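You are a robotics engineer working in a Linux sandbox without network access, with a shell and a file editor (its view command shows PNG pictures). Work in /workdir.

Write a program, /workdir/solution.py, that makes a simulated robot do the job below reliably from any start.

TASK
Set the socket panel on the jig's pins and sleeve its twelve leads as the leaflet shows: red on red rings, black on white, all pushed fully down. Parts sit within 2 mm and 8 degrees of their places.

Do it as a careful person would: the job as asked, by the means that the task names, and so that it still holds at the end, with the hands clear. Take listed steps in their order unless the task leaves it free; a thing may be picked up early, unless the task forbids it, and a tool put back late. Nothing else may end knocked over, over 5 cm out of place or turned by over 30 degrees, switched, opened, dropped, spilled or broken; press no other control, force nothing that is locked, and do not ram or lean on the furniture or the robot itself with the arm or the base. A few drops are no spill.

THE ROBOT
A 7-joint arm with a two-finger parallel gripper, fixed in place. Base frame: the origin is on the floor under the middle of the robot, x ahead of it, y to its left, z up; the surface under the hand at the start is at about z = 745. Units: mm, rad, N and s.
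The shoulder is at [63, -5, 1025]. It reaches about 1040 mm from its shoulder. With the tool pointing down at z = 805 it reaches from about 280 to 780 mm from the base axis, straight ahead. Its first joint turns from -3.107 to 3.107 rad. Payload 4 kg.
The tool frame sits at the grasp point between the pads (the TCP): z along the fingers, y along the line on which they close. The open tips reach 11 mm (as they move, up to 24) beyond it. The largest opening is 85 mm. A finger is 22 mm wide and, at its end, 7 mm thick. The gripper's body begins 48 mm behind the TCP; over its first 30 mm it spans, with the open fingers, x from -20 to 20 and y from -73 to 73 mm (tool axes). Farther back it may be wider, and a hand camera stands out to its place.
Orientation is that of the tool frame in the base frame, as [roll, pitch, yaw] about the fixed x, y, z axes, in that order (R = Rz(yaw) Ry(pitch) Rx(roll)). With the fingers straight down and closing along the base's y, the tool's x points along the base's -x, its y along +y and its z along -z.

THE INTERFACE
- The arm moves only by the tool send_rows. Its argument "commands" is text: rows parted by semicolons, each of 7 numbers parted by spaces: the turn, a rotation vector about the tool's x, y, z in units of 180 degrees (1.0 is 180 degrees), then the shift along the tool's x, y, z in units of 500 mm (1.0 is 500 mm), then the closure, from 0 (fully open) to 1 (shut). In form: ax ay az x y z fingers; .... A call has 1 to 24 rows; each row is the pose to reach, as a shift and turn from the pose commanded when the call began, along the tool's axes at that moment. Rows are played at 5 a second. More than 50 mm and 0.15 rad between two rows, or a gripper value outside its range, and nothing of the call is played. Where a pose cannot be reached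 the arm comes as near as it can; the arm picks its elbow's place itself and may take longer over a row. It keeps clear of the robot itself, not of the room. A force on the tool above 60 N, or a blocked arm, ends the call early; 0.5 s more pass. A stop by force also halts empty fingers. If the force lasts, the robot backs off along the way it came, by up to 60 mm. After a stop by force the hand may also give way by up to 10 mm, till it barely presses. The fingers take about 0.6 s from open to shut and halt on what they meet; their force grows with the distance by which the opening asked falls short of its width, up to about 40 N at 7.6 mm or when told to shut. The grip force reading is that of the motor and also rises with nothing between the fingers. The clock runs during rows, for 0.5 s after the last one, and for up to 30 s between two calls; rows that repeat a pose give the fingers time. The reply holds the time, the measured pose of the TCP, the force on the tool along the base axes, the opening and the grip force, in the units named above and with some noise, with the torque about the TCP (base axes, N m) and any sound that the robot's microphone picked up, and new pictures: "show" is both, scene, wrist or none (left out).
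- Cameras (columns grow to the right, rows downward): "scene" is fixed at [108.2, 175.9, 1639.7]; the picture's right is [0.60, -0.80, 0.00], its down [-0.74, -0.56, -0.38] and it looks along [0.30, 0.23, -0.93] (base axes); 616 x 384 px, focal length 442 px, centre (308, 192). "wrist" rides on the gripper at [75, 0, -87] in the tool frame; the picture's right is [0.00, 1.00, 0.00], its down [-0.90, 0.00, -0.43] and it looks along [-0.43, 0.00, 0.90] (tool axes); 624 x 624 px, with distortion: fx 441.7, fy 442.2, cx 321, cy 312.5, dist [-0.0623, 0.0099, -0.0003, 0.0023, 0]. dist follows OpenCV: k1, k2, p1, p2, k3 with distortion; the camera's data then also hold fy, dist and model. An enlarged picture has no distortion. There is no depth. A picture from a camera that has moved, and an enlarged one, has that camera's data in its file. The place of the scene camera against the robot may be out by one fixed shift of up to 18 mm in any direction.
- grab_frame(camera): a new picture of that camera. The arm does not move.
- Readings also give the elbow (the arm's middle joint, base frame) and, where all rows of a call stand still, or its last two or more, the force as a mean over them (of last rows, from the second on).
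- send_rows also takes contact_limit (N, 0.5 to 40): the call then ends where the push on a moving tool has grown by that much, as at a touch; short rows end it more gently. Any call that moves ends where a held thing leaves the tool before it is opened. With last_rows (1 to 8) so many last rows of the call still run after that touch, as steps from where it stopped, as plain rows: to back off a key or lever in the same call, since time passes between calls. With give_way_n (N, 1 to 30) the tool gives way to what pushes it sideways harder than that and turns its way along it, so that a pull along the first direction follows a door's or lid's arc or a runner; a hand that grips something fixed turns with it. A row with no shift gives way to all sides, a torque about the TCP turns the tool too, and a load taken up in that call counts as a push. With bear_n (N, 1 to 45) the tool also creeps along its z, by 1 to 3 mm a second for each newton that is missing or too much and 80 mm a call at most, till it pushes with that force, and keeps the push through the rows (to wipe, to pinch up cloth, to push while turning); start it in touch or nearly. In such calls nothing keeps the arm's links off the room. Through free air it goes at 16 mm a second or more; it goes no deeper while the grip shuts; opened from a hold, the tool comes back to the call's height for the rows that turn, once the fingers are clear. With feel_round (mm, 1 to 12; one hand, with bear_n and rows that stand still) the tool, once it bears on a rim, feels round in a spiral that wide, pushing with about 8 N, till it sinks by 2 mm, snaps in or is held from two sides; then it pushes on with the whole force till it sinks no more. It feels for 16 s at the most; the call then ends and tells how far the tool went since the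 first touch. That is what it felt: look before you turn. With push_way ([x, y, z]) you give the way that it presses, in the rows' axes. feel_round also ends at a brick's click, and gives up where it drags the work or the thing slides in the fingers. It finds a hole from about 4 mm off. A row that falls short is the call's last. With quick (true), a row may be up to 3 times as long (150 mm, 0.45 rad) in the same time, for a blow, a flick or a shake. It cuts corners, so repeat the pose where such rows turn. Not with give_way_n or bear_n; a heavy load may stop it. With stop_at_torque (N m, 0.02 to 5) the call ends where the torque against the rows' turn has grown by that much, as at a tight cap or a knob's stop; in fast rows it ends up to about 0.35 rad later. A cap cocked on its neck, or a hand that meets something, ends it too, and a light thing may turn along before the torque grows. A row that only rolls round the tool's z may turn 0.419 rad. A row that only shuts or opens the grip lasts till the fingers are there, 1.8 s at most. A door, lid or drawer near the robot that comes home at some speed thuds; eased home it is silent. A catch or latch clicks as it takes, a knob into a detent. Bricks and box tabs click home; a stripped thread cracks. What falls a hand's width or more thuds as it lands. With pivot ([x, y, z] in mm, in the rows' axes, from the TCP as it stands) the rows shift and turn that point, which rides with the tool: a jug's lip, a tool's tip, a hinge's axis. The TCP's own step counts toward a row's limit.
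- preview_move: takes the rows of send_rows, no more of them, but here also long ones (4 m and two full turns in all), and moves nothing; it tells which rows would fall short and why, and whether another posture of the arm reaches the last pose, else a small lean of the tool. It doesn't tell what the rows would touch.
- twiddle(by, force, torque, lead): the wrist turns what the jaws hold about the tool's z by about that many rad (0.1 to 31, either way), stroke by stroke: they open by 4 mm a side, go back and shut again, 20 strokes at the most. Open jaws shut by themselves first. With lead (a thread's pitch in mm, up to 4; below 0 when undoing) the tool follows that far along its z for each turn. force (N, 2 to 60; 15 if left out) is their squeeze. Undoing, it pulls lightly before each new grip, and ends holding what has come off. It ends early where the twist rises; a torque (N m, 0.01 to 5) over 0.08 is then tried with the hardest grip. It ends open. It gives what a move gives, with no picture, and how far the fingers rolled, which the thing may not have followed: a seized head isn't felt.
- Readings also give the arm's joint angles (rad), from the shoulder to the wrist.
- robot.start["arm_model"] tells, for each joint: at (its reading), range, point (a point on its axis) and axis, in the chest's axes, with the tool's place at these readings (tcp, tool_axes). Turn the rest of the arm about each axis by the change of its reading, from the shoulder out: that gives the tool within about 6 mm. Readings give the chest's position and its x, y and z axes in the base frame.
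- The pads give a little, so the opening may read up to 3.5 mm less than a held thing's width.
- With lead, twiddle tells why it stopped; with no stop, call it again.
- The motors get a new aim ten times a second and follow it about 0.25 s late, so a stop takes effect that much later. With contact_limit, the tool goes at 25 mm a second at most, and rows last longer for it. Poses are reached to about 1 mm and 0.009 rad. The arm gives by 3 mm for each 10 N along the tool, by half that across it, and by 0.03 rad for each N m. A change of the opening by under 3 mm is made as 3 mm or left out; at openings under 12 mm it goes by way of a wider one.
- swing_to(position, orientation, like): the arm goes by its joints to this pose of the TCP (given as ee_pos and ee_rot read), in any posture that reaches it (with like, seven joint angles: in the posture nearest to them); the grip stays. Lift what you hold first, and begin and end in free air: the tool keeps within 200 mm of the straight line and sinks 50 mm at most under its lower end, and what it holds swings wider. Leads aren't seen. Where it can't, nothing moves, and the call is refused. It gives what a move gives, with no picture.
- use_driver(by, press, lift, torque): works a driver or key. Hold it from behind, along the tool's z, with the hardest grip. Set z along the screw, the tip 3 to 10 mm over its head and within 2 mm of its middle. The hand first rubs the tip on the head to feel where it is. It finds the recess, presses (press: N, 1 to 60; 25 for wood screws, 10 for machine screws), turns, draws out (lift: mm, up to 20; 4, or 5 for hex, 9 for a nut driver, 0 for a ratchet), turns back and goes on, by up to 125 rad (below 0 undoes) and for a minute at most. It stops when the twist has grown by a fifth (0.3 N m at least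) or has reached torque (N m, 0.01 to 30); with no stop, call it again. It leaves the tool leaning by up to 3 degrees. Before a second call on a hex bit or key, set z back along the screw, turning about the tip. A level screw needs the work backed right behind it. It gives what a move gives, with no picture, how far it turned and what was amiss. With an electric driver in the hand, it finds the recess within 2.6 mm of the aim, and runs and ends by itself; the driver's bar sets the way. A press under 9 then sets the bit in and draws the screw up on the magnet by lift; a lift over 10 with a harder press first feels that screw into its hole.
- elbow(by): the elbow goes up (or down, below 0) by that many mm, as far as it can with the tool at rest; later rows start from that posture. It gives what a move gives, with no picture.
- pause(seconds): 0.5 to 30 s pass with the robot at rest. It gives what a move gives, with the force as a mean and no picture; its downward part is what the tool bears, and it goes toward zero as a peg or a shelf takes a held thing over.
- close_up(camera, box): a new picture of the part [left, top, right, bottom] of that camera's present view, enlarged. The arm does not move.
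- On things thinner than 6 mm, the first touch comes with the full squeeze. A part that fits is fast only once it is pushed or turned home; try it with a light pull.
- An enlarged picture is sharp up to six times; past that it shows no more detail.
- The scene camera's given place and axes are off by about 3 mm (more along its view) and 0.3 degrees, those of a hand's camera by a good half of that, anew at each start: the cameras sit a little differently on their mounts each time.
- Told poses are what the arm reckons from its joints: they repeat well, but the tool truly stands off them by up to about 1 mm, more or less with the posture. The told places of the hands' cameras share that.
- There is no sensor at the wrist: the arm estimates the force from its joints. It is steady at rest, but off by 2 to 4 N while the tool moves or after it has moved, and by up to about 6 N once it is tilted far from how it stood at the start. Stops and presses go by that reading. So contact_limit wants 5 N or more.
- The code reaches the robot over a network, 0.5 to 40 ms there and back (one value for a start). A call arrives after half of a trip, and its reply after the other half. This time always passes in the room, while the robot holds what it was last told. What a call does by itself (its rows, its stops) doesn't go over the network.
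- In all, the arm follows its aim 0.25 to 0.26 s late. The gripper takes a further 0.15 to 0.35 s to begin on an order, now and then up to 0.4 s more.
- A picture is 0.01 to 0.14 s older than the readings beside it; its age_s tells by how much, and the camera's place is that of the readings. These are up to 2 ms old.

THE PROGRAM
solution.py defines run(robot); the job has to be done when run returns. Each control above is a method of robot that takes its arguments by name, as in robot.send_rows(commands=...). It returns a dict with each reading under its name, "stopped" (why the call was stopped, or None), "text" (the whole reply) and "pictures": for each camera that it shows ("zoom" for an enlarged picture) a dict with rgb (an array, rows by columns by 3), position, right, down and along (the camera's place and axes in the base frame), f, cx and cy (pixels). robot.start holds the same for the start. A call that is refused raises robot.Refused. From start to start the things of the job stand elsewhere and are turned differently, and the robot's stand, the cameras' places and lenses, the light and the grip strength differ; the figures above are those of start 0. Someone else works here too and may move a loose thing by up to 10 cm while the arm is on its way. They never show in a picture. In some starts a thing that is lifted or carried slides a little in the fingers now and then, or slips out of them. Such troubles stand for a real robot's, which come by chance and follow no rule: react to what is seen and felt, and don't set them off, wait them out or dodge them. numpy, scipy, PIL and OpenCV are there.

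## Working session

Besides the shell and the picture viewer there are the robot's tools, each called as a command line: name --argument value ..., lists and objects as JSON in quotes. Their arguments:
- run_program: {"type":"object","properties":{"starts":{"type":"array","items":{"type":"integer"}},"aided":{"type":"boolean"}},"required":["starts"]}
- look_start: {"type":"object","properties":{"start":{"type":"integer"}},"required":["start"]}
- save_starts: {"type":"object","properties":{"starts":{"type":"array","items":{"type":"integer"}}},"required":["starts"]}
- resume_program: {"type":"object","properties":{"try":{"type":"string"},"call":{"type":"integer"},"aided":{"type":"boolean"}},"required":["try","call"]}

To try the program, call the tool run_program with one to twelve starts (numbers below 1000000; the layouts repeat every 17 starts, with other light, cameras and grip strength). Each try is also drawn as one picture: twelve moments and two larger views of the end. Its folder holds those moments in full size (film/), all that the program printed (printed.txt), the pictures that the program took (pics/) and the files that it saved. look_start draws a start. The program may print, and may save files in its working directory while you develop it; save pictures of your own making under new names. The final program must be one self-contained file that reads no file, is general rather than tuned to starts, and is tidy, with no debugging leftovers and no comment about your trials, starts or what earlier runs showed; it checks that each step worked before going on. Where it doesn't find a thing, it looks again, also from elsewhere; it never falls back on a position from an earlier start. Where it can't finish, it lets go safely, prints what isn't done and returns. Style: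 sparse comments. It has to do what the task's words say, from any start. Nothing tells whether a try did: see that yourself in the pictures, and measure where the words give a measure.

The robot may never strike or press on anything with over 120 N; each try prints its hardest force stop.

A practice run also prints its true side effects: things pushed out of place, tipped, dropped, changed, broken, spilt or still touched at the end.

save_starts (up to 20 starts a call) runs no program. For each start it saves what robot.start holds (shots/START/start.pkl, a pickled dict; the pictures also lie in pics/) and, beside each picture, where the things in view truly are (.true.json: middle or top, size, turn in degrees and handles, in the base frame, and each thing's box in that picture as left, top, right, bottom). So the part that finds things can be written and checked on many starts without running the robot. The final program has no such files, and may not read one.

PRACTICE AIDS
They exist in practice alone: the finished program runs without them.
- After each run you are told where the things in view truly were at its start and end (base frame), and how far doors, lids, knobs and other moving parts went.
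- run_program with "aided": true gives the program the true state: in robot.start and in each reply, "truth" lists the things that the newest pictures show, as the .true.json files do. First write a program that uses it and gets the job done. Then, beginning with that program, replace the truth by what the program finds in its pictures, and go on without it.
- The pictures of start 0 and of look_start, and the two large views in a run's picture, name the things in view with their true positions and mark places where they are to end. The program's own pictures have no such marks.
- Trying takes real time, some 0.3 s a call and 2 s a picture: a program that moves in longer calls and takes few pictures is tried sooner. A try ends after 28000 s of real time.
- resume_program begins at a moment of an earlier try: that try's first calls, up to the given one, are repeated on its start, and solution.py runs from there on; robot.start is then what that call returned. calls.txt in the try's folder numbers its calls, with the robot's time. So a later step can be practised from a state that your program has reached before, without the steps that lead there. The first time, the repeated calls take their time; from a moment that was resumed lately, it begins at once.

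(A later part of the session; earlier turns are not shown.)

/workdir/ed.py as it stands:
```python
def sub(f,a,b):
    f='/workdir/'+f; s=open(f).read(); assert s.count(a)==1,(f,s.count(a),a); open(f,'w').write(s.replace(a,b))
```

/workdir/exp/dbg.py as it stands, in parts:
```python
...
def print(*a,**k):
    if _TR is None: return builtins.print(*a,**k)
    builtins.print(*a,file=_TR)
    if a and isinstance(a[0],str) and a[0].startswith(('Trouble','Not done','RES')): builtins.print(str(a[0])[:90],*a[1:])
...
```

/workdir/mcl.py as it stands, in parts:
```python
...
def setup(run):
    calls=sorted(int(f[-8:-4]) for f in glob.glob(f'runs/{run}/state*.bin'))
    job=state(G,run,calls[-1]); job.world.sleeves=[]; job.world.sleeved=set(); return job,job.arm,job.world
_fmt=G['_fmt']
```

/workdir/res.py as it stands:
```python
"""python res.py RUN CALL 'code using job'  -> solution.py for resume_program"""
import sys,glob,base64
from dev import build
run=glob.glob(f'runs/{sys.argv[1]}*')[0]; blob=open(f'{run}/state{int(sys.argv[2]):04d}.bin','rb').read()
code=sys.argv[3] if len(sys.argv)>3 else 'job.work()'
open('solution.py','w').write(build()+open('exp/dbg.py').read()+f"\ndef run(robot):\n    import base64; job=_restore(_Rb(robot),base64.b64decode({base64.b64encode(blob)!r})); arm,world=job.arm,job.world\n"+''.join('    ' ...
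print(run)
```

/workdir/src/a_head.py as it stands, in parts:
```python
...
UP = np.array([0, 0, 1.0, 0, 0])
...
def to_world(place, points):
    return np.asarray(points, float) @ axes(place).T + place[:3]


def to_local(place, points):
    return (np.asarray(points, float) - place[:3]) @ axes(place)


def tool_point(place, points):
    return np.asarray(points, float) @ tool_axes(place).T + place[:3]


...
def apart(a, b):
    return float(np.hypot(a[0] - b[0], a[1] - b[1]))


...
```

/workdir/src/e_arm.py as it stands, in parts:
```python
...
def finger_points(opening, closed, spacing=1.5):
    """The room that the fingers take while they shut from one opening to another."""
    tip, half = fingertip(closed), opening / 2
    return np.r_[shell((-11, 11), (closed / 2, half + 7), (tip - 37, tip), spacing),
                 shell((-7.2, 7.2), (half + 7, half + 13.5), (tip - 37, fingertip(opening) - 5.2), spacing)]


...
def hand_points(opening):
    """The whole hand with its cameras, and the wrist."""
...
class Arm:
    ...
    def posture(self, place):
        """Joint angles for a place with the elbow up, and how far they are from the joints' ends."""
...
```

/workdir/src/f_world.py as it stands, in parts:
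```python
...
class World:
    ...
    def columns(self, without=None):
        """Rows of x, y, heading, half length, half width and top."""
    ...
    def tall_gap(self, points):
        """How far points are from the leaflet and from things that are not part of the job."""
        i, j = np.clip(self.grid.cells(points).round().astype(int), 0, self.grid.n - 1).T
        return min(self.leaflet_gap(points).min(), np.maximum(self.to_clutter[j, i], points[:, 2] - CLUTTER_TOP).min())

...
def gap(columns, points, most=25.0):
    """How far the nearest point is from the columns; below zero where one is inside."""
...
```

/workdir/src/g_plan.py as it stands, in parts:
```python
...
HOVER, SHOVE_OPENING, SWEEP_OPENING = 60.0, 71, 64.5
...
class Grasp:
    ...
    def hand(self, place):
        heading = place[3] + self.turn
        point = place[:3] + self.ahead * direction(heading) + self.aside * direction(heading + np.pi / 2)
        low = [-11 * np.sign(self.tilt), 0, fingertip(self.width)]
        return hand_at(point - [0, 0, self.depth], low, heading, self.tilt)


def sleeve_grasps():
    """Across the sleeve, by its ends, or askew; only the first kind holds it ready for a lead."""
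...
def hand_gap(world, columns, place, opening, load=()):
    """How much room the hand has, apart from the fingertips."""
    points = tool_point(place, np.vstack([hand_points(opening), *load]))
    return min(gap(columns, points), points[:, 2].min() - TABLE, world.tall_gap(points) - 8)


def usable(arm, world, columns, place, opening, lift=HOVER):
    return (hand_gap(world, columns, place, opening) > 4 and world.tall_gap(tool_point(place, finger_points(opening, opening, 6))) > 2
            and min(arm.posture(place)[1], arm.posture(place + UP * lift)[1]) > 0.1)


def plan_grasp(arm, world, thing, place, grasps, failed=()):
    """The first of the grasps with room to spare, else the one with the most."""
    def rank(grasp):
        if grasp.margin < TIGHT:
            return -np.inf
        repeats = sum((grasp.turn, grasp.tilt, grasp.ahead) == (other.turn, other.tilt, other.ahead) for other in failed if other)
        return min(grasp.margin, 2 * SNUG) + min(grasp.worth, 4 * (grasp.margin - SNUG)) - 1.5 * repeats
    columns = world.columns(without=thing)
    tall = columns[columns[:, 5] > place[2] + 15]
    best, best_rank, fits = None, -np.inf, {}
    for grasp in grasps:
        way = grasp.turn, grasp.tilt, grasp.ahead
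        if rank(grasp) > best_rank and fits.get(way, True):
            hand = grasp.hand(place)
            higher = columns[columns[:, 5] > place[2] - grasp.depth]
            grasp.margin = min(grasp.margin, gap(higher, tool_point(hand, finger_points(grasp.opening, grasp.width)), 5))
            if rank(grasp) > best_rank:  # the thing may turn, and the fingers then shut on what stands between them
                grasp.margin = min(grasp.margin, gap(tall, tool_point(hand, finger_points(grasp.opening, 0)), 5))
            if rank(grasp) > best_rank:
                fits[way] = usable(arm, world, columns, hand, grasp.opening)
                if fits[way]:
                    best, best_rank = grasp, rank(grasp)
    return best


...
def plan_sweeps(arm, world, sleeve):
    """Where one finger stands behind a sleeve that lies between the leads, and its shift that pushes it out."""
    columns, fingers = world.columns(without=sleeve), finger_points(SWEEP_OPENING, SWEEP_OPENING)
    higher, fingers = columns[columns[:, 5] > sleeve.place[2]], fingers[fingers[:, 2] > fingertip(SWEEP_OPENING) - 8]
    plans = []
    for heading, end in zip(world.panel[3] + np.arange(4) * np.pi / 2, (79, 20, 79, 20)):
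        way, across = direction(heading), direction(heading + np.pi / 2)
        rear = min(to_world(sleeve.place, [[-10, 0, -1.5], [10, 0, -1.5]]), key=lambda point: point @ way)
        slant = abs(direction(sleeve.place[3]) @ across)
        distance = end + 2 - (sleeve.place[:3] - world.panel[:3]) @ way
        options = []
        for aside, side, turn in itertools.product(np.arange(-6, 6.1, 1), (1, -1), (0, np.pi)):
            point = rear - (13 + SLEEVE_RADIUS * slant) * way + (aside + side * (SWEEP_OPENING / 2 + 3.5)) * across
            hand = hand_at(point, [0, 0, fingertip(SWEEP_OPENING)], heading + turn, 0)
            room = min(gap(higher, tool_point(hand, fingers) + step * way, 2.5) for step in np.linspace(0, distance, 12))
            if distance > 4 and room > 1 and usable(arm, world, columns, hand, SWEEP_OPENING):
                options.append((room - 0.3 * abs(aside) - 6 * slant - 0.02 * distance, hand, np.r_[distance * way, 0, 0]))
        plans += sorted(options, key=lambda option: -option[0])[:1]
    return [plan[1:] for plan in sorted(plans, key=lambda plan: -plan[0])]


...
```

View /workdir/runs/059_start309/film.png

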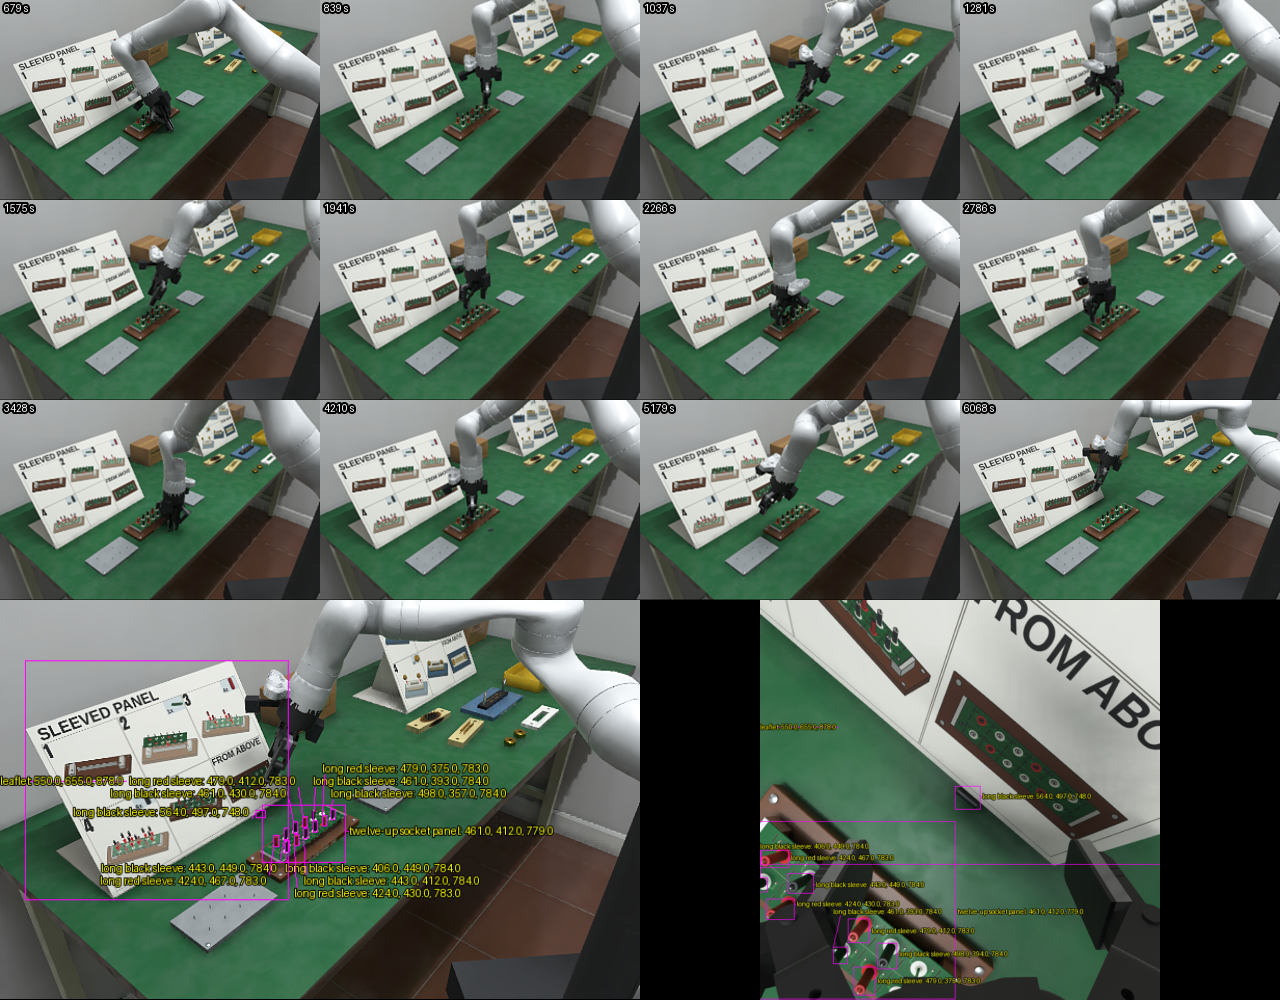

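```bash
cd /workdir && sed -n 144,520p runs/059_start309/trace.txt | grep "sweep_out\|take_sleeve\|roll_out\|Trouble" | cut -c1-200 | head -50; cat mcl.py; cat exp/dbg.py | head -80
```

```text
[1274s #782] sweep_out black[453.6, 419.0, 776.0, 2.7] [498.37, 430.5, 792.19, 8.64, 0.0] [-50.17, 50.01, 0.0, 0.0, 0.0]
[1301s #796] sweep_out black[437.7, 428.6, 776.4, 2.8] [396.83, 420.85, 792.59, 5.5, 0.0] [77.33, -77.15, 0.0, 0.0, 0.0]
[1340s #813] sweep_out black[449.2, 413.0, 776.1, 2.0] [442.49, 372.99, 792.28, 8.64, 0.0] [-50.15, 50.12, 0.0, 0.0, 0.0]
[1370s #828] sweep_out black[441.5, 419.4, 776.2, 2.7] [436.73, 381.23, 792.39, 8.64, 0.0] [-43.64, 43.65, 0.0, 0.0, 0.0]
[1396s #842] sweep_out black[435.1, 422.6, 776.3, 2.7] [431.77, 385.89, 792.49, 8.64, 0.0] [-38.84, 38.79, 0.0, 0.0, 0.0]
[1421s #856] sweep_out black[435.1, 422.7, 776.3, 2.7] [476.54, 408.69, 792.51, 10.21, 0.0] [-8.03, -8.05, 0.0, 0.0, 0.0]
[1458s #872] sweep_out black[434.7, 422.3, 776.2, 2.7] [393.26, 436.47, 792.41, 10.21, 0.0] [23.36, 23.4, 0.0, 0.0, 0.0]
[1491s #888] sweep_out black[451.8, 439.5, 776.1, 2.3] [435.44, 479.37, 792.29, 10.21, 0.0] [-24.22, -24.24, 0.0, 0.0, 0.0]
[1525s #904] sweep_out black[434.9, 419.0, 776.3, 3.0] [389.93, 432.86, 792.49, 7.07, 0.0] [24.97, 25.06, 0.0, 0.0, 0.0]
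[1552s #918] sweep_out black[452.1, 439.2, 776.3, 2.4] [412.17, 455.51, 792.51, 7.07, 0.0] [6.96, 6.96, 0.0, 0.0, 0.0]
[1576s #932] sweep_out black[453.6, 440.7, 776.0, 2.3] [416.68, 436.6, 792.17, 5.5, 0.0] [75.7, -75.76, 0.0, 0.0, 0.0]
[1607s #948] sweep_out black[450.2, 443.5, 775.7, 2.5] [494.29, 424.39, 791.92, 10.2, 0.0] [-25.78, -25.51, 0.0, 0.0, 0.0]
[1632s #958] sweep_out black[454.2, 440.1, 775.9, 2.3] [438.39, 480.44, 792.12, 10.21, 0.0] [-25.92, -25.73, 0.0, 0.0, 0.0]
[1663s #974] sweep_out black[452.3, 438.2, 776.0, 2.4] [412.06, 454.2, 792.23, 7.07, 0.0] [6.63, 6.64, 0.0, 0.0, 0.0]
[1689s #988] sweep_out black[454.1, 440.5, 776.0, 2.3] [470.0, 400.28, 792.26, 7.07, 0.0] [5.27, 5.28, 0.0, 0.0, 0.0]
[1784s #1058] sweep_out black[457.2, 444.0, 776.0, 2.5] [497.65, 428.35, 792.25, 10.21, 0.0] [-29.1, -29.25, 0.0, 0.0, 0.0]
[1819s #1074] sweep_out black[453.3, 440.6, 776.2, 2.3] [416.31, 436.39, 792.42, 5.5, 0.0] [75.79, -75.71, 0.0, 0.0, 0.0]
[1850s #1090] sweep_out black[454.6, 439.9, 775.8, 2.3] [438.8, 480.13, 791.99, 10.21, 0.0] [-26.17, -26.01, 0.0, 0.0, 0.0]
[1883s #1106] sweep_out black[453.7, 440.2, 776.1, 2.3] [437.66, 480.44, 792.33, 13.35, 0.0] [-26.05, -26.11, 0.0, 0.0, 0.0]
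[1896s #1114] sweep_out black[457.9, 435.4, 776.1, 2.3] [420.85, 431.1, 792.29, 8.64, 0.0] [71.37, -71.11, 0.0, 0.0, 0.0]
[1910s #1122] sweep_out black[449.5, 443.4, 775.8, 2.5] [493.92, 424.76, 791.99, 10.21, 0.0] [-25.74, -25.76, 0.0, 0.0, 0.0]
[1934s #1132] sweep_out black[449.1, 445.0, 776.1, 2.3] [469.48, 400.62, 792.34, 7.07, 0.0] [4.77, 4.79, 0.0, 0.0, 0.0]
[1958s #1146] sweep_out black[453.9, 440.1, 775.9, 2.3] [416.84, 435.86, 792.14, 5.5, 0.0] [75.7, -75.74, 0.0, 0.0, 0.0]
[1990s #1162] sweep_out black[450.0, 443.6, 775.8, 2.5] [494.3, 424.76, 792.02, 10.21, 0.0] [-25.79, -25.63, 0.0, 0.0, 0.0]
[2015s #1172] sweep_out black[454.2, 440.3, 775.9, 2.3] [438.31, 480.51, 792.11, 10.21, 0.0] [-26.16, -26.0, 0.0, 0.0, 0.0]
[2047s #1188] sweep_out black[457.9, 435.5, 776.3, 2.3] [431.89, 437.41, 792.49, 7.07, 0.0] [5.35, 5.36, 0.0, 0.0, 0.0]
[2061s #1196] sweep_out black[453.7, 440.3, 776.0, 2.3] [469.76, 400.13, 792.21, 7.07, 0.0] [5.04, 5.05, 0.0, 0.0, 0.0]
[2085s #1210] sweep_out black[457.3, 443.8, 775.9, 2.5] [497.68, 428.02, 792.09, 10.21, 0.0] [-29.12, -29.08, 0.0, 0.0, 0.0]
[2122s #1226] sweep_out black[457.8, 435.4, 776.1, 2.3] [430.96, 437.97, 792.27, 10.21, 0.0] [5.38, 5.38, 0.0, 0.0, 0.0]
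[2142s #1236] sweep_out black[458.3, 434.2, 776.2, 2.2] [421.63, 430.64, 792.37, 5.5, 0.0] [70.39, -70.42, 0.0, 0.0, 0.0]
[2180s #1253] sweep_out black[454.0, 439.5, 775.6, 2.3] [437.92, 479.63, 791.8, 10.21, 0.0] [-25.99, -26.0, 0.0, 0.0, 0.0]
[2211s #1269] sweep_out black[456.4, 434.5, 775.9, 2.4] [454.37, 460.49, 792.11, 10.21, 0.0] [-24.66, -24.68, 0.0, 0.0, 0.0]
[2245s #1285] sweep_out black[457.7, 433.2, 776.1, 2.4] [455.07, 459.98, 792.29, 10.21, 0.0] [-24.75, -24.76, 0.0, 0.0, 0.0]
[2277s #1301] sweep_out black[452.2, 438.0, 776.1, 2.4] [412.12, 454.17, 792.28, 7.07, 0.0] [6.66, 6.66, 0.0, 0.0, 0.0]
[2302s #1315] sweep_out black[454.4, 440.2, 776.0, 2.3] [417.43, 436.16, 792.26, 5.5, 0.0] [75.63, -75.85, 0.0, 0.0, 0.0]
[2334s #1331] sweep_out black[454.3, 439.4, 775.9, 2.3] [470.28, 399.34, 792.08, 7.06, 0.0] [5.42, 5.36, 0.0, 0.0, 0.0]
[2383s #1360] sweep_out black[457.3, 444.3, 776.3, 2.5] [497.84, 428.65, 792.48, 10.21, 0.0] [-29.41, -29.42, 0.0, 0.0, 0.0]
[2419s #1376] sweep_out black[452.7, 439.5, 776.2, 2.3] [468.55, 399.15, 792.42, 7.07, 0.0] [5.75, 5.75, 0.0, 0.0, 0.0]
[2443s #1390] sweep_out black[455.7, 442.8, 776.1, 2.5] [496.23, 427.12, 792.27, 10.21, 0.0] [-27.84, -27.77, 0.0, 0.0, 0.0]
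[2480s #1406] take_sleeve black[430.7, 400.2, 760.5, 2.4] G(turn90 t0 a9 s0 o29.0 m2.4)
  take_sleeve -> False w 28.5
[2499s #1416] sweep_out black[452.1, 438.9, 775.9, 2.4] [412.26, 455.29, 792.14, 10.21, 0.0] [6.28, 6.29, 0.0, 0.0, 0.0]
[2531s #1432] sweep_out black[453.3, 440.2, 775.9, 2.4] [436.87, 479.97, 792.16, 10.21, 0.0] [-25.19, -25.22, 0.0, 0.0, 0.0]
[2562s #1448] sweep_out black[451.3, 438.2, 776.0, 2.4] [410.92, 453.95, 792.26, 7.07, 0.0] [7.11, 7.13, 0.0, 0.0, 0.0]
Trouble: no black sleeve could be taken
import sys,pickle
from dev import *
G={'__name__':'__main__'}; exec(build()+open('exp/dbg.py').read(),G); globals().update({k:v for k,v in G.items() if not k.startswith('__') and k!='print'})
import glob
def setup(run):
    calls=sorted(int(f[-8:-4]) for f in glob.glob(f'runs/{run}/state*.bin'))
    job=state(G,run,calls[-1]); job.world.sleeves=[]; job.world.sleeved=set(); return job,job.arm,job.world
_fmt=G['_fmt']

# ======== dev only
import pickle, time as _time, traceback
np.set_printoptions(precision=2, suppress=True, linewidth=200)
import builtins
_TR=open('trace.txt','w',buffering=1) if __name__!='__main__' else None
def print(*a,**k):
    if _TR is None: return builtins.print(*a,**k)
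    builtins.print(*a,file=_TR)
    if a and isinstance(a[0],str) and a[0].startswith(('Trouble','Not done','RES')): builtins.print(str(a[0])[:90],*a[1:])
_N=[0]; _ARM=[None]; SAVE=True; _T0=_time.time()
def _fmt(v):
    if isinstance(v,np.ndarray): return str(np.round(v,2).tolist()) if v.size<8 else f'arr{v.shape}'
    if isinstance(v,(float,np.floating)): return f'{v:.2f}'
    if isinstance(v,Sleeve): return f'{v.colour}{"^"*int(v.upright)}{np.round(v.place[:4],1).tolist()}'
    if isinstance(v,Grasp): return f'G(turn{np.degrees(v.turn):.0f} t{np.degrees(v.tilt):.0f} a{v.ahead} s{v.aside} o{v.opening} m{v.margin:.1f})'
    if isinstance(v,(tuple,list)): return '('+','.join(map(_fmt,v))+')' if len(v)<7 else f'list{len(v)}'
    if isinstance(v,(View,World,Arm)): return type(v).__name__
    return str(v)
_D=[0]
def _trace(cls,name,pre=True):
    f=getattr(cls,name)
    def g(self,*a,**k):
        arm=self if isinstance(self,Arm) else self.arm; _ARM[0]=arm
        if pre: print(' '*_D[0]+f"[{arm.reply.get('time',0):.0f}s #{_CALLS[0]}] {name}",*map(_fmt,a))
        if isinstance(self,Job) and (_D[0]==0 or name in('take_panel','set_panel')): _dump(self)
        _D[0]+=1
        try: r=f(self,*a,**k)
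        finally: _D[0]-=1
        if not pre: print(' '*_D[0]+f'{name} ->',_fmt(r),'w',arm.width,'F',arm.reply.get('force'))
        elif name=='check_leads': print(' '*_D[0]+'  check_leads ->',sorted(self.world.sleeved),sorted(self.pressed))
        elif r is not None and not isinstance(r,View): print(' '*_D[0]+f'  {name} ->',_fmt(r),'w',arm.width)
        return r
    setattr(cls,name,g)
for _n in ('survey','inspect','take_sleeve','lay_down','roll_out','sweep_out','sight','take_panel','set_panel','mount','press','recover','read_rings','search','sight_held','has_entered','check_leads','push','stand_clear','search_panel','right_panel','free_panel','lay_panel','sight_panel'):
    if hasattr(Job,_n): _trace(Job,_n)
_lower=Arm.lower
def _l(self,goal,point,*a):
    r=_lower(self,goal,point,*a); e=self.where(point)-tool_point(goal,point)
    print(' '*_D[0]+f'lower -> h {r[0]:.2f} {r[1]} off {e@direction(goal[3]):.2f} {e@direction(goal[3]+np.pi/2):.2f} w {self.width}'); return r
Arm.lower=_l
_CALLS=[0]
_go=Job.go
DROP=dict(p=0,lo=0.4,n=0,rng=np.random.default_rng(0),panel=0)
def _g(self,*goals,load=()):
    if not goals: return _go(self)
    goal=goals[0]
    sleeve=self.held and isinstance(self.held[0],Sleeve)
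    if (sleeve and goal[4]>0.9 and DROP['n']>0 and DROP['rng'].random()<DROP['p']) or (len(load) and DROP['panel']>0 and apart(goal,self.world.jig)<70):
        DROP['n' if sleeve else 'panel']-=1
        path=next(p for p in routes(self.arm,self.world,goal,load) if self.arm.can_follow(p)); k=min(len(path),int(len(path)*DROP['rng'].uniform(DROP['lo'],1.1))); arm=self.arm
        arm.play(path[:k]); print('RES drop at',to_local(self.world.jig,arm.position).round(),k,len(path)); arm.opening=self.held[1].opening+4; arm.play([arm.aim]*3); self.held=None
        raise Trouble('test drop')
    r=_go(self,*goals,load=load); q=self.arm.posture(r)[0]
    if r is not goal: print('   OTHER GOAL',_fmt(r))
    if JOINTS or q is None or np.abs(q-self.arm.joints).max()>1.0: print(' '*_D[0]+'  q',_fmt(self.arm.joints),'planned',_fmt(q))
    return r
Job.go=_g; JOINTS=False
class _Rb:
    def __init__(s,r): s.r=r
    def __getattr__(s,n):
        v=getattr(s.r,n)
        if n in('start','Refused'): return v
        def g(**k):
            _CALLS[0]+=1; r=v(**k)
            if r.get('stopped') and 'contact_limit' not in k: print('   STOP',n,r['stopped'])
            if n=='preview_move' and r.get('would fall short'): print('   PREVIEW',r['would fall short'].split('(row')[-1][:110],_ARM[0].joints if _ARM[0] else '')
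            if 'heard' in r['text']: print('   HEARD',[l for l in r['text'].split('\n') if 'heard' in l],r.get('heard'))
            return r
        return g
_fit=fit
def fit(views,outline,name,guess,spread,reaches):
    p,s=_fit(views,outline,name,guess,spread,reaches); name=name if isinstance(name,str) else 'img'
    if SAVE and len(views)==1 and reaches[-1]<1 and _D[0]>=0:
        v=views[0]; e=outline(to_local(p,v.centre)) if callable(outline) else outline
        im=np.ascontiguousarray(np.clip(v.rgb[:,:,::-1]*1.3,0,255).astype(np.uint8)); P=to_world(p,e[:,0])
        for u,ok in zip(v.project(P),v.sees(P)):
            if np.abs(u).max()<3000: cv2.circle(im,(int(u[0]*16),int(u[1]*16)),20,(0,255,255) if ok else (255,90,0),-1,cv2.LINE_AA,4)
        _N[0]+=1; cv2.putText(im,f'{_N[0]} {name} {s:.2f}',(4,22),0,.7,(255,255,255),2); cv2.imwrite(f'fit{_N[0]:03d}.jpg',im)
        print(' '*_D[0]+f'  fit{_N[0]} {name} {s:.2f}',_fmt(p),'moved',_fmt(p-guess))
```

```bash
cd /workdir && ls runs/059_start309/pics | grep png | sort -n | awk -F_ '$1>1310 && $1<1620' | head -40 | tr '\n' ' '; echo; sed -n 520,760p runs/059_start309/trace.txt | grep "sweep_out\|take_sleeve\|roll_out\|Trouble\|lay_down" | cut -c1-150 | tail -14; cat mont.py
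```

```text
1313_zoom.png 1325_wrist.png 1330_zoom.png 1341_wrist.png 1346_zoom.png 1357_wrist.png 1362_zoom.png 1374_wrist.png 1378_zoom.png 1388_wrist.png 1393_zoom.png 1404_wrist.png 1408_zoom.png 1418_wrist.png 1421_wrist.png 1424_wrist.png 1427_wrist.png 1430_wrist.png 1433_wrist.png 1439_zoom.png 1450_wrist.png 1454_zoom.png 1464_wrist.png 1469_zoom.png 1480_wrist.png 1485_zoom.png 1490_wrist.png 1495_zoom.png 1507_wrist.png 1512_zoom.png 1523_wrist.png 1527_zoom.png 1537_wrist.png 1541_wrist.png 1545_wrist.png 1548_wrist.png 1551_wrist.png 1554_wrist.png 1557_wrist.png 1561_zoom.png 
[3122s #1762] sweep_out black[470.6, 394.7, 775.7, 2.6] [463.14, 353.94, 791.86, 8.64, 0.0] [-69.7, 69.73, 0.0, 0.0, 0.0]
[3155s #1777] sweep_out black[405.1, 465.5, 776.0, 2.4] [362.85, 455.82, 792.23, 5.5, 0.0] [112.5, -112.55, 0.0, 0.0, 0.0]
[3199s #1795] sweep_out black[499.7, 384.7, 775.9, 2.7] [504.63, 422.92, 792.14, 5.5, 0.0] [25.23, -25.29, 0.0, 0.0, 0.0]
[3241s #1817] sweep_out black[508.4, 380.6, 775.3, 2.7] [465.28, 395.59, 791.51, 7.07, 0.0] [7.94, 7.94, 0.0, 0.0, 0.0]
[3264s #1831] sweep_out black[512.3, 386.3, 775.4, 2.5] [506.79, 347.65, 791.59, 8.64, 0.0] [-94.71, 94.55, 0.0, 0.0, 0.0]
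[3290s #1845] sweep_out black[509.7, 387.4, 776.0, 2.6] [468.55, 402.06, 792.2, 7.07, 0.0] [3.22, 3.22, 0.0, 0.0, 0.0]
[3335s #1871] take_sleeve black[512.6, 391.0, 775.1, 2.9] G(turn235 t8 a1 s0 o29.4 m3.7)
  take_sleeve -> False w 30.0
[3364s #1888] sweep_out black[504.6, 376.5, 775.4, 2.5] [511.05, 416.03, 791.59, 5.5, 0.0] [18.35, -18.34, 0.0, 0.0, 0.0]
[3396s #1904] take_sleeve black[524.1, 361.2, 775.0, 2.5] G(turn180 t0 a16 s0 o16.0 m3.3)
  take_sleeve -> True w 6.7
[3418s #1917] lay_down
[3429s #1924] take_sleeve black[402.1, 350.7, 748.5, 2.5] G(turn0 t-30 a6.5 s0 o16.0 m4.5)
  take_sleeve -> True w 6.7
import sys,cv2,numpy as np
def mont(ims,n):
    h=max(i.shape[0] for i in ims); w=max(i.shape[1] for i in ims)
    ims=[cv2.copyMakeBorder(i,0,h-i.shape[0],0,w-i.shape[1],cv2.BORDER_CONSTANT) for i in ims]
    while len(ims)%n: ims.append(np.zeros_like(ims[0]))
    return np.vstack([np.hstack(ims[i:i+n]) for i in range(0,len(ims),n)])
if __name__=='__main__':
    out,n,sc=sys.argv[1],int(sys.argv[2]),float(sys.argv[3])
    ims=[]
    for f in sys.argv[4:]:
        m=cv2.imread(f)
        if sc!=1: m=cv2.resize(m,None,fx=sc,fy=sc,interpolation=cv2.INTER_AREA if sc<1 else cv2.INTER_CUBIC)
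        cv2.putText(m,f.split('/')[-1][:-4],(3,14),0,0.5,(0,255,255),1); ims.append(m)
    cv2.imwrite(out,mont(ims,n))
```

```bash
cd /workdir && P=runs/059_start309/pics; python mont.py /tmp/m.png 4 0.55 $P/1313_zoom.png $P/1325_wrist.png $P/1330_zoom.png $P/1341_wrist.png $P/1346_zoom.png $P/1362_zoom.png $P/1374_wrist.png $P/1378_zoom.png
```

```text
(no output)
```

View /tmp/m.png

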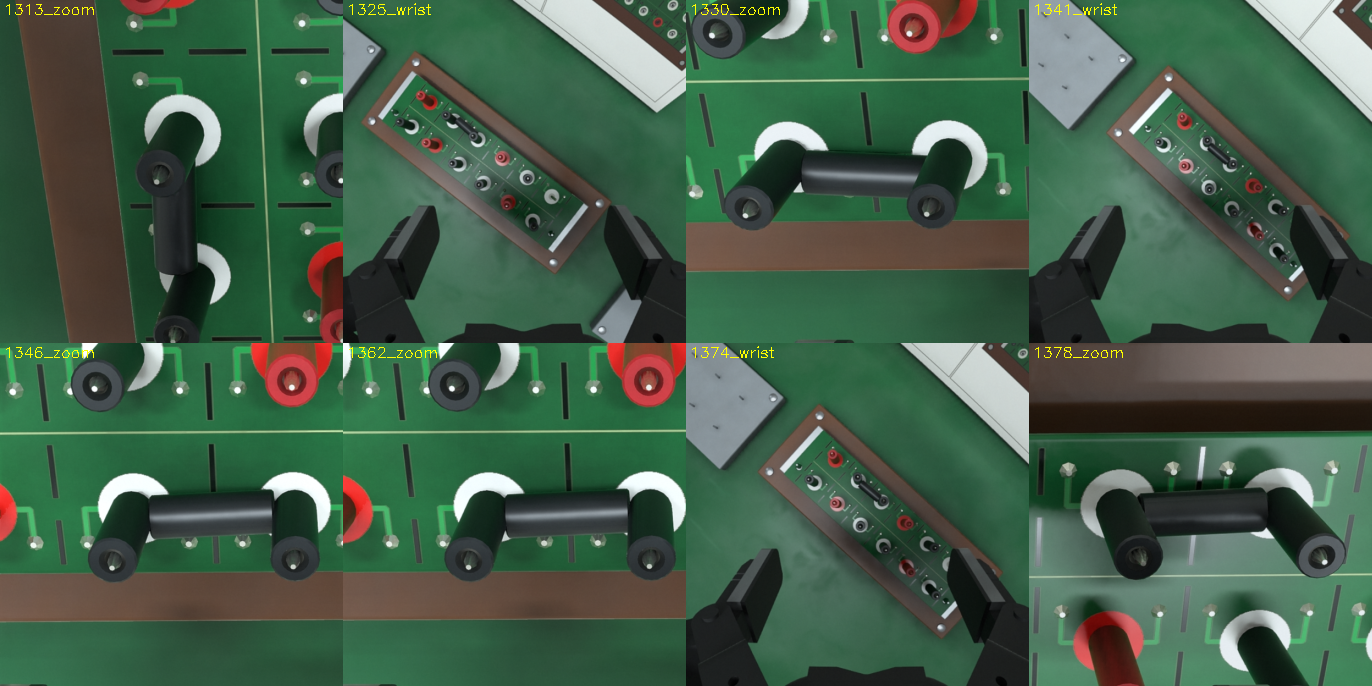

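```bash
cd /workdir && cat > /tmp/lf.py <<'E'
from mcl import *
job,arm,world=setup('059_start309')
place=np.array([563.7,497.5,748.5,2.35,0])
print('leaflet',world.leaflet,'local',to_local(world.leaflet,place[:3]))
cols=world.columns()
res=[]
for g in sleeve_grasps():
    if g.aside or g.margin<4: continue
    h=g.hand(place)
    hp=tool_point(h,hand_points(g.opening))
    a=gap(cols,hp); b=world.tall_gap(hp); f=world.tall_gap(tool_point(h,finger_points(g.opening,g.opening,6)))
    p=min(arm.posture(h)[1],arm.posture(h+UP*60)[1])
    res.append((min(b-12,f-2),a,b,f,p,_fmt(g)))
for r in sorted(res,reverse=True)[:14]: print(['%.1f'%v for v in r[:5]],r[5])
E
PYTHONPATH=. python /tmp/lf.py
```

```text
Traceback (most recent call last):
  File "/tmp/lf.py", line 1, in <module>
    from mcl import *
  File "/workdir/mcl.py", line 2, in <module>
    from dev import *
  File "/workdir/dev.py", line 2, in <module>
    import numpy as np, cv2
ModuleNotFoundError: No module named 'cv2'
```

```bash
cd /workdir && cp /tmp/lf.py lf.py && python lf.py
```

```text
leaflet [482.21 591.87 745.    -0.81   0.  ] local [124.51  -6.62   3.5 ]Traceback (most recent call last):
  File "/workdir/lf.py", line 13, in <module>
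    res.append((min(b-12,f-2),a,b,f,p,_fmt(g)))
                                      ^^^^
NameError: name '_fmt' is not defined
```

```bash
cd /workdir && sed -i "s/_fmt(g)/G['_fmt'](g)/; s/^from mcl import \*/from mcl import *\nfrom mcl import G/" lf.py && python lf.py
```

```text
leaflet [482.21 591.87 745.    -0.81   0.  ] local [124.51  -6.62   3.5 ]
['1.3', '25.0', '13.3', '4.3', '0.0'] G(turn90 t0 a9 s0 o29.0 m4.5)
['-0.5', '25.0', '11.5', '2.5', '0.0'] G(turn90 t0 a7 s0 o29.0 m4.5)
['-1.1', '-0.3', '36.8', '0.9', '0.3'] G(turn270 t52 a1 s0 o29.0 m4.5)
['-3.2', '25.0', '8.8', '-0.2', '0.0'] G(turn90 t0 a4 s0 o29.0 m4.5)
['-3.7', '16.3', '31.4', '-1.7', '0.3'] G(turn270 t40 a-1 s0 o29.0 m4.5)
['-4.1', '16.6', '30.9', '-2.1', '0.3'] G(turn270 t40 a-0.5 s0 o29.0 m4.5)
['-4.4', '2.2', '32.8', '-2.4', '0.4'] G(turn258 t52 a1 s0 o30.0 m4.5)
['-4.8', '2.0', '32.0', '-2.8', '0.4'] G(turn-78 t52 a1 s0 o30.0 m4.5)
['-5.2', '25.0', '7.3', '-3.2', '0.2'] G(turn78 t0 a4.5 s0 o30.0 m4.5)
['-5.7', '25.0', '7.1', '-3.7', '0.2'] G(turn102 t0 a4.5 s0 o30.0 m4.5)
['-6.8', '25.0', '5.2', '-3.8', '0.0'] G(turn90 t0 a0 s0 o29.0 m4.5)
['-7.4', '16.7', '27.9', '-5.4', '0.5'] G(turn258 t40 a-0.5 s0 o30.0 m4.5)
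['-7.6', '1.2', '26.8', '-5.6', '0.4'] G(turn246 t52 a1 s0 o30.1 m4.5)
['-7.8', '25.0', '21.8', '-5.8', '0.4'] G(turn270 t25 a-2 s0 o29.0 m4.5)
```

```bash
cd /workdir && python - <<'E'
from ed import sub
sub('src/g_plan.py','''def usable(arm, world, columns, place, opening, lift=HOVER):
    return (hand_gap(world, columns, place, opening) > 4 and world.tall_gap(tool_point(place, finger_points(opening, opening, 6))) > 2
            and min(arm.posture(place)[1], arm.posture(place + UP * lift)[1]) > 0.1)
''','''def usable(arm, world, columns, place, opening, lift=HOVER, beside=2):
    return (hand_gap(world, columns, place, opening) > 4
            and world.tall_gap(tool_point(place, finger_points(opening, opening, 6))) > beside
            and min(arm.posture(place)[1], arm.posture(place + UP * lift)[1]) > 0.1)
''')
sub('src/g_plan.py','''    best, best_rank, fits = None, -np.inf, {}
''','''    beside = max(2 - 1.5 * failed.count(None), -4)  # at last the fingers may brush the leaflet
    best, best_rank, fits = None, -np.inf, {}
''')
sub('src/g_plan.py','''fits[way] = usable(arm, world, columns, hand, grasp.opening)''','''fits[way] = usable(arm, world, columns, hand, grasp.opening, beside=beside)''')
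sub('src/g_plan.py','''        distance = end + 2 - (sleeve.place[:3] - world.panel[:3]) @ way
        options = []
''','''        distance = end + 2 - (sleeve.place[:3] - world.panel[:3]) @ way
        if distance < 4 or (slant > 0.6 and distance > 14):  # lying across, it would jam between two leads
            continue
        options = []
''')
sub('src/g_plan.py','''            if distance > 4 and room > 1 and''','''            if room > 1 and''')
E
grep -n "def plan_sweeps" -A 24 src/g_plan.py; cat mc2.py
```

```text
164:def plan_sweeps(arm, world, sleeve):
165-    """Where one finger stands behind a sleeve that lies between the leads, and its shift that pushes it out."""
166-    columns, fingers = world.columns(without=sleeve), finger_points(SWEEP_OPENING, SWEEP_OPENING)
167-    higher, fingers = columns[columns[:, 5] > sleeve.place[2]], fingers[fingers[:, 2] > fingertip(SWEEP_OPENING) - 8]
168-    plans = []
169-    for heading, end in zip(world.panel[3] + np.arange(4) * np.pi / 2, (79, 20, 79, 20)):
170-        way, across = direction(heading), direction(heading + np.pi / 2)
171-        rear = min(to_world(sleeve.place, [[-10, 0, -1.5], [10, 0, -1.5]]), key=lambda point: point @ way)
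172-        slant = abs(direction(sleeve.place[3]) @ across)
173-        distance = end + 2 - (sleeve.place[:3] - world.panel[:3]) @ way
174-        if distance < 4 or (slant > 0.6 and distance > 14):  # lying across, it would jam between two leads
175-            continue
176-        options = []
177-        for aside, side, turn in itertools.product(np.arange(-6, 6.1, 1), (1, -1), (0, np.pi)):
178-            point = rear - (13 + SLEEVE_RADIUS * slant) * way + (aside + side * (SWEEP_OPENING / 2 + 3.5)) * across
179-            hand = hand_at(point, [0, 0, fingertip(SWEEP_OPENING)], heading + turn, 0)
180-            room = min(gap(higher, tool_point(hand, fingers) + step * way, 2.5) for step in np.linspace(0, distance, 12))
181-            if room > 1 and usable(arm, world, columns, hand, SWEEP_OPENING):
182-                options.append((room - 0.3 * abs(aside) - 6 * slant - 0.02 * distance, hand, np.r_[distance * way, 0, 0]))
183-        plans += sorted(options, key=lambda option: -option[0])[:1]
184-    return [plan[1:] for plan in sorted(plans, key=lambda plan: -plan[0])]
185-
186-
187-def plan_shove(arm, world):
188-    """Where the parted fingers stand beside a row of leads, and their shift that slides the panel into the open."""
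from mcl import *
job,arm,w=setup(sys.argv[1]); X,Y0,Y1=map(float,sys.argv[3:6])
rng=np.random.default_rng(1); out=[]
t0=time.time()
while time.time()-t0<float(sys.argv[2]):
    k=rng.integers(6,12); order=[1,4,6,9,0,2,3,5,7,8,10,11]
    w.sleeved=set(int(i) for i in order[:k]); w.sleeves=[]
    p=to_world(w.jig,[rng.uniform(-X,X),rng.uniform(Y0,Y1),0]); top=w.floor(p)
    place=np.r_[p[:2],top+3.5,rng.uniform(0,np.pi),0]
    if not w.on_table(place,0) or w.leaflet_gap(place[None,:3])[0]<3: continue
    cols=w.columns(); line_=to_world(place,np.linspace(-10,10,11)[:,None]*[1,0,0])
    if min(gap(cols[cols[:,5]>top+0.5],q[None]) for q in line_[1:-1])<3.4: continue
    s=Sleeve('black',place); w.sleeves=[s]; t=time.time()
    g=plan_grasp(arm,w,s,place,sleeve_grasps())
    r=(g is None or g.margin<SNUG) and plan_roll(arm,w,s)
    p=(g is None or g.margin<SNUG) and place[2]>w.panel[2] and plan_sweeps(arm,w,s)
    loc=to_local(w.jig,place[:3])
    out.append((loc[0],loc[1],wrap(2*(place[3]-w.jig[3]))/2,top,'ok' if g and g.margin>=SNUG else 'sweep' if p else 'roll' if r else 'tight' if g else 'none',time.time()-t))
S=600/max(X,(Y1-Y0)*0.8); im=np.full((int((Y1-Y0)*S)+40,1250,3),255,np.uint8)
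def P(x,y): return int(625+S*x),int(20+S*(Y1-y))
for x,y,h,a,b,top in w.columns():
    c=to_local(w.jig,to_world(np.r_[x,y,0,h,0],corners((2*a,2*b)))); cv2.polylines(im,[np.array([P(*q[:2]) for q in c])],True,(0,0,0))
c=to_local(w.jig,to_world(w.leaflet,corners((420,193),(0,96.5)))); cv2.polylines(im,[np.array([P(*q[:2]) for q in c])],True,(0,0,0))
from collections import Counter
for x,y,a,top,kind,_ in out:
    d=np.array([np.cos(a),np.sin(a)])*(3 if X<150 else 7)
    cv2.line(im,P(x-d[0],y-d[1]),P(x+d[0],y+d[1]),{'ok':(215,215,215),'roll':(0,170,0),'sweep':(200,0,200),'tight':(255,120,0),'none':(0,0,255)}[kind],1 if kind=='ok' else 2)
print(sorted(Counter(o[4] for o in out).items()),'max time',max(o[5] for o in out)); cv2.imwrite(sys.argv[6],im)
```

```bash
cd /workdir && sed -i 's/(79, 20, 79, 20)/(79, 21.5, 79, 21.5)/; s/slant > 0.6 and distance > 14/slant > 0.6 and distance > 15/' src/g_plan.py && cat > lf.py <<'E'
from mcl import *
from mcl import G
for run in ('059_start309','051_start306','051_start310'):
    job,arm,world=setup(run)
    rng=np.random.default_rng(0); n=[0,0,0]
    for k in range(14):
        h=rng.uniform(-0.25,0.25) if k%2 else rng.uniform(0,np.pi)
        y=-(3.0+10*abs(np.sin(h))+rng.uniform(0,3))
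        place=np.r_[to_world(world.leaflet,[rng.uniform(-170,170),y,3.5]),world.leaflet[3]+h,0]
        a=plan_grasp(arm,world,None,place,sleeve_grasps(),[])
        b=a or plan_grasp(arm,world,None,place,sleeve_grasps(),[None]*4)
        n[0]+=1; n[1]+=a is not None; n[2]+=b is not None
        if b is None: print('none',place, 'reach',round(apart(place,arm.shoulder)))
    print(run,n)
E
timeout 550 python lf.py
```

```text
059_start309 [14, 7, 14]
051_start306 [14, 7, 14]
051_start310 [14, 7, 14]
```

```bash
cd /workdir && ls runs/059_start309/state28*.bin | tr '\n' ' '; grep -n "^ *287[0-9]" runs/059_start309/calls.txt | head; wc -l runs/059_start309/calls.txt; tail -3 runs/059_start309/calls.txt | cut -c1-200; head -3 runs/059_start309/calls.txt | cut -c1-200; sed -n 80,140p exp/dbg.py
```

```text
runs/059_start309/state2804.bin runs/059_start309/state2814.bin runs/059_start309/state2817.bin runs/059_start309/state2832.bin runs/059_start309/state2846.bin runs/059_start309/state2860.bin runs/059_start309/state2874.bin runs/059_start309/state2878.bin runs/059_start309/state2881.bin runs/059_start309/state2884.bin runs/059_start309/state2887.bin runs/059_start309/state2890.bin runs/059_start309/state2893.bin runs/059_start309/state2896.bin runs/059_start309/state2899.bin 2870:2870 5118.1 s send_rows
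2871:2871 5119.1 s send_rows
2872:2872 5120.0 s send_rows
2873:2873 5120.9 s send_rows
2874:2874 5123.3 s send_rows
2875:2875 5123.9 s preview_move
2876:2876 5125.6 s send_rows
2877:2877 5127.6 s send_rows
2878:2878 5127.6 s grab_frame
2879:2879 5138.2 s preview_move
3320 runs/059_start309/calls.txt
3318 6066.3 s preview_move
3319 6068.0 s send_rows
3320 6068.1 s grab_frame
1 1.2 s send_rows
2 6.2 s send_rows
3 6.9 s send_rows
        print(' '*_D[0]+f'  fit{_N[0]} {name} {s:.2f}',_fmt(p),'moved',_fmt(p-guess))
    return p,s

def _plain(o): return {k:v for k,v in o.__dict__.items() if k not in('robot','arm','world','reply','lens','sleeves','grid','failed','failures','to_edge','to_clutter')}
def _dump(job):
    w=job.world; L=job.arm.lens
    J=_plain(job); h=J.pop('held'); J['held']=None
    H=h and (_plain(h[0]) if isinstance(h[0],Sleeve) else h[0],_plain(h[1]))
    d=dict(job=J,held=H,arm=_plain(job.arm),world=_plain(w),sleeves=[_plain(s) for s in w.sleeves],lens={k:getattr(L,k) for k in('centre','axes','focal','middle','dist','size')},calls=_CALLS[0])
    if w.grid is not None: d['grid']=(dict(w.grid.__dict__),np.clip(w.to_edge,0,120).astype(np.int8),np.clip(w.to_clutter,-120,120).astype(np.int8))
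    import zlib; open(f'state{_CALLS[0]:04d}.bin','wb').write(zlib.compress(pickle.dumps(d)))
def _restore(robot,blob):
    import zlib; d=pickle.loads(zlib.decompress(blob)); N=lambda c:c.__new__(c)
    job=N(Job); job.__dict__.update(d['job']); job.robot=robot; job.arm=a=N(Arm); a.__dict__.update(d['arm']); a.robot=robot; a.reply={}
    a.lens=N(View); a.lens.__dict__.update(d['lens']); job.world=w=World(); w.__dict__.update(d['world']); _CALLS[0]=d['calls']
    for x in d['sleeves']: s=Sleeve(0,x['place']); s.__dict__.update(x); w.sleeves.append(s)
    if d.get('held'):
        a0,g0=d['held']; g=N(Grasp); g.__dict__.update(g0)
        if isinstance(a0,dict): s=Sleeve(0,a0['place']); s.__dict__.update(a0); a0=s
        job.held=a0,g
    if 'grid' in d: w.grid=N(Grid); w.grid.__dict__.update(d['grid'][0]); w.to_edge,w.to_clutter=(x.astype(float) for x in d['grid'][1:])
    return job

_run=run
def run(robot): _run(_Rb(robot))
```

```bash
cd /workdir && python res.py 059_start309 2874 'try:
    job.sleeve_all(); job.check_leads(); job.withdraw()
except Trouble as e: print(f"Trouble: {e}")
job.report()'
```

```text
runs/059_start309
```

resume_program --try "059_start309" --call 2874

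```text
start 309: the program ran to its end; ended at 6012 s after 423 calls; force stops 2, the hardest at 63 N; side effects: none; picture: runs/060_start309/film.png
truly, at the start (base frame, mm): twelve-up socket panel middle [382.0, 601.0, 763.0], turned 129.0 degrees; long black sleeve middle [246.0, 687.0, 749.0], turned 29.0 degrees; long black sleeve middle [350.0, 340.0, 749.0], turned -84.0 degrees; long black sleeve middle [269.0, 427.0, 748.0], turned 162.0 degrees; long black sleeve middle [273.0, 352.0, 749.0], turned -172.0 degrees; long black sleeve middle [297.0, 488.0, 758.0], turned 33.0 degrees; long black sleeve middle [209.0, 448.0, 749.0], turned -37.0 degrees; long black sleeve middle [363.0, 301.0, 749.0], turned 5.0 degrees; long black sleeve middle [486.0, 538.0, 749.0], turned -30.0 degrees; long red sleeve middle [756.0, 189.0, 749.0], turned -162.0 degrees; long red sleeve middle [530.0, 480.0, 749.0], turned 113.0 degrees; long red sleeve middle [663.0, 381.0, 749.0], turned -95.0 degrees; long red sleeve middle [361.0, 250.0, 749.0], turned 7.0 degrees
truly, at the end (base frame, mm): twelve-up socket panel middle [462.0, 412.0, 779.0], turned -45.0 degrees; long black sleeve middle [407.0, 449.0, 784.0], turned 48.0 degrees; long black sleeve middle [499.0, 356.0, 784.0], turned -91.0 degrees; long black sleeve middle [462.0, 430.0, 783.0], turned -112.0 degrees; long black sleeve middle [462.0, 393.0, 784.0], turned -50.0 degrees; long black sleeve middle [443.0, 412.0, 784.0], turned -4.0 degrees; long black sleeve middle [443.0, 448.0, 784.0], turned 4.0 degrees; long black sleeve middle [498.0, 393.0, 784.0], turned 144.0 degrees; long black sleeve middle [469.0, 419.0, 776.0], turned 61.0 degrees; long red sleeve middle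 [480.0, 412.0, 783.0], turned -45.0 degrees; long red sleeve middle [425.0, 467.0, 783.0], turned -45.0 degrees; long red sleeve middle [480.0, 375.0, 783.0], turned 135.0 degrees; long red sleeve middle [425.0, 430.0, 783.0], turned -23.0 degrees; leaflet middle [550.0, 655.0, 878.0], turned -46.0 degrees
Trouble: no black sleeve could be taken
Not done: 1 leads are bare and 11 sleeves are not pushed home.
```

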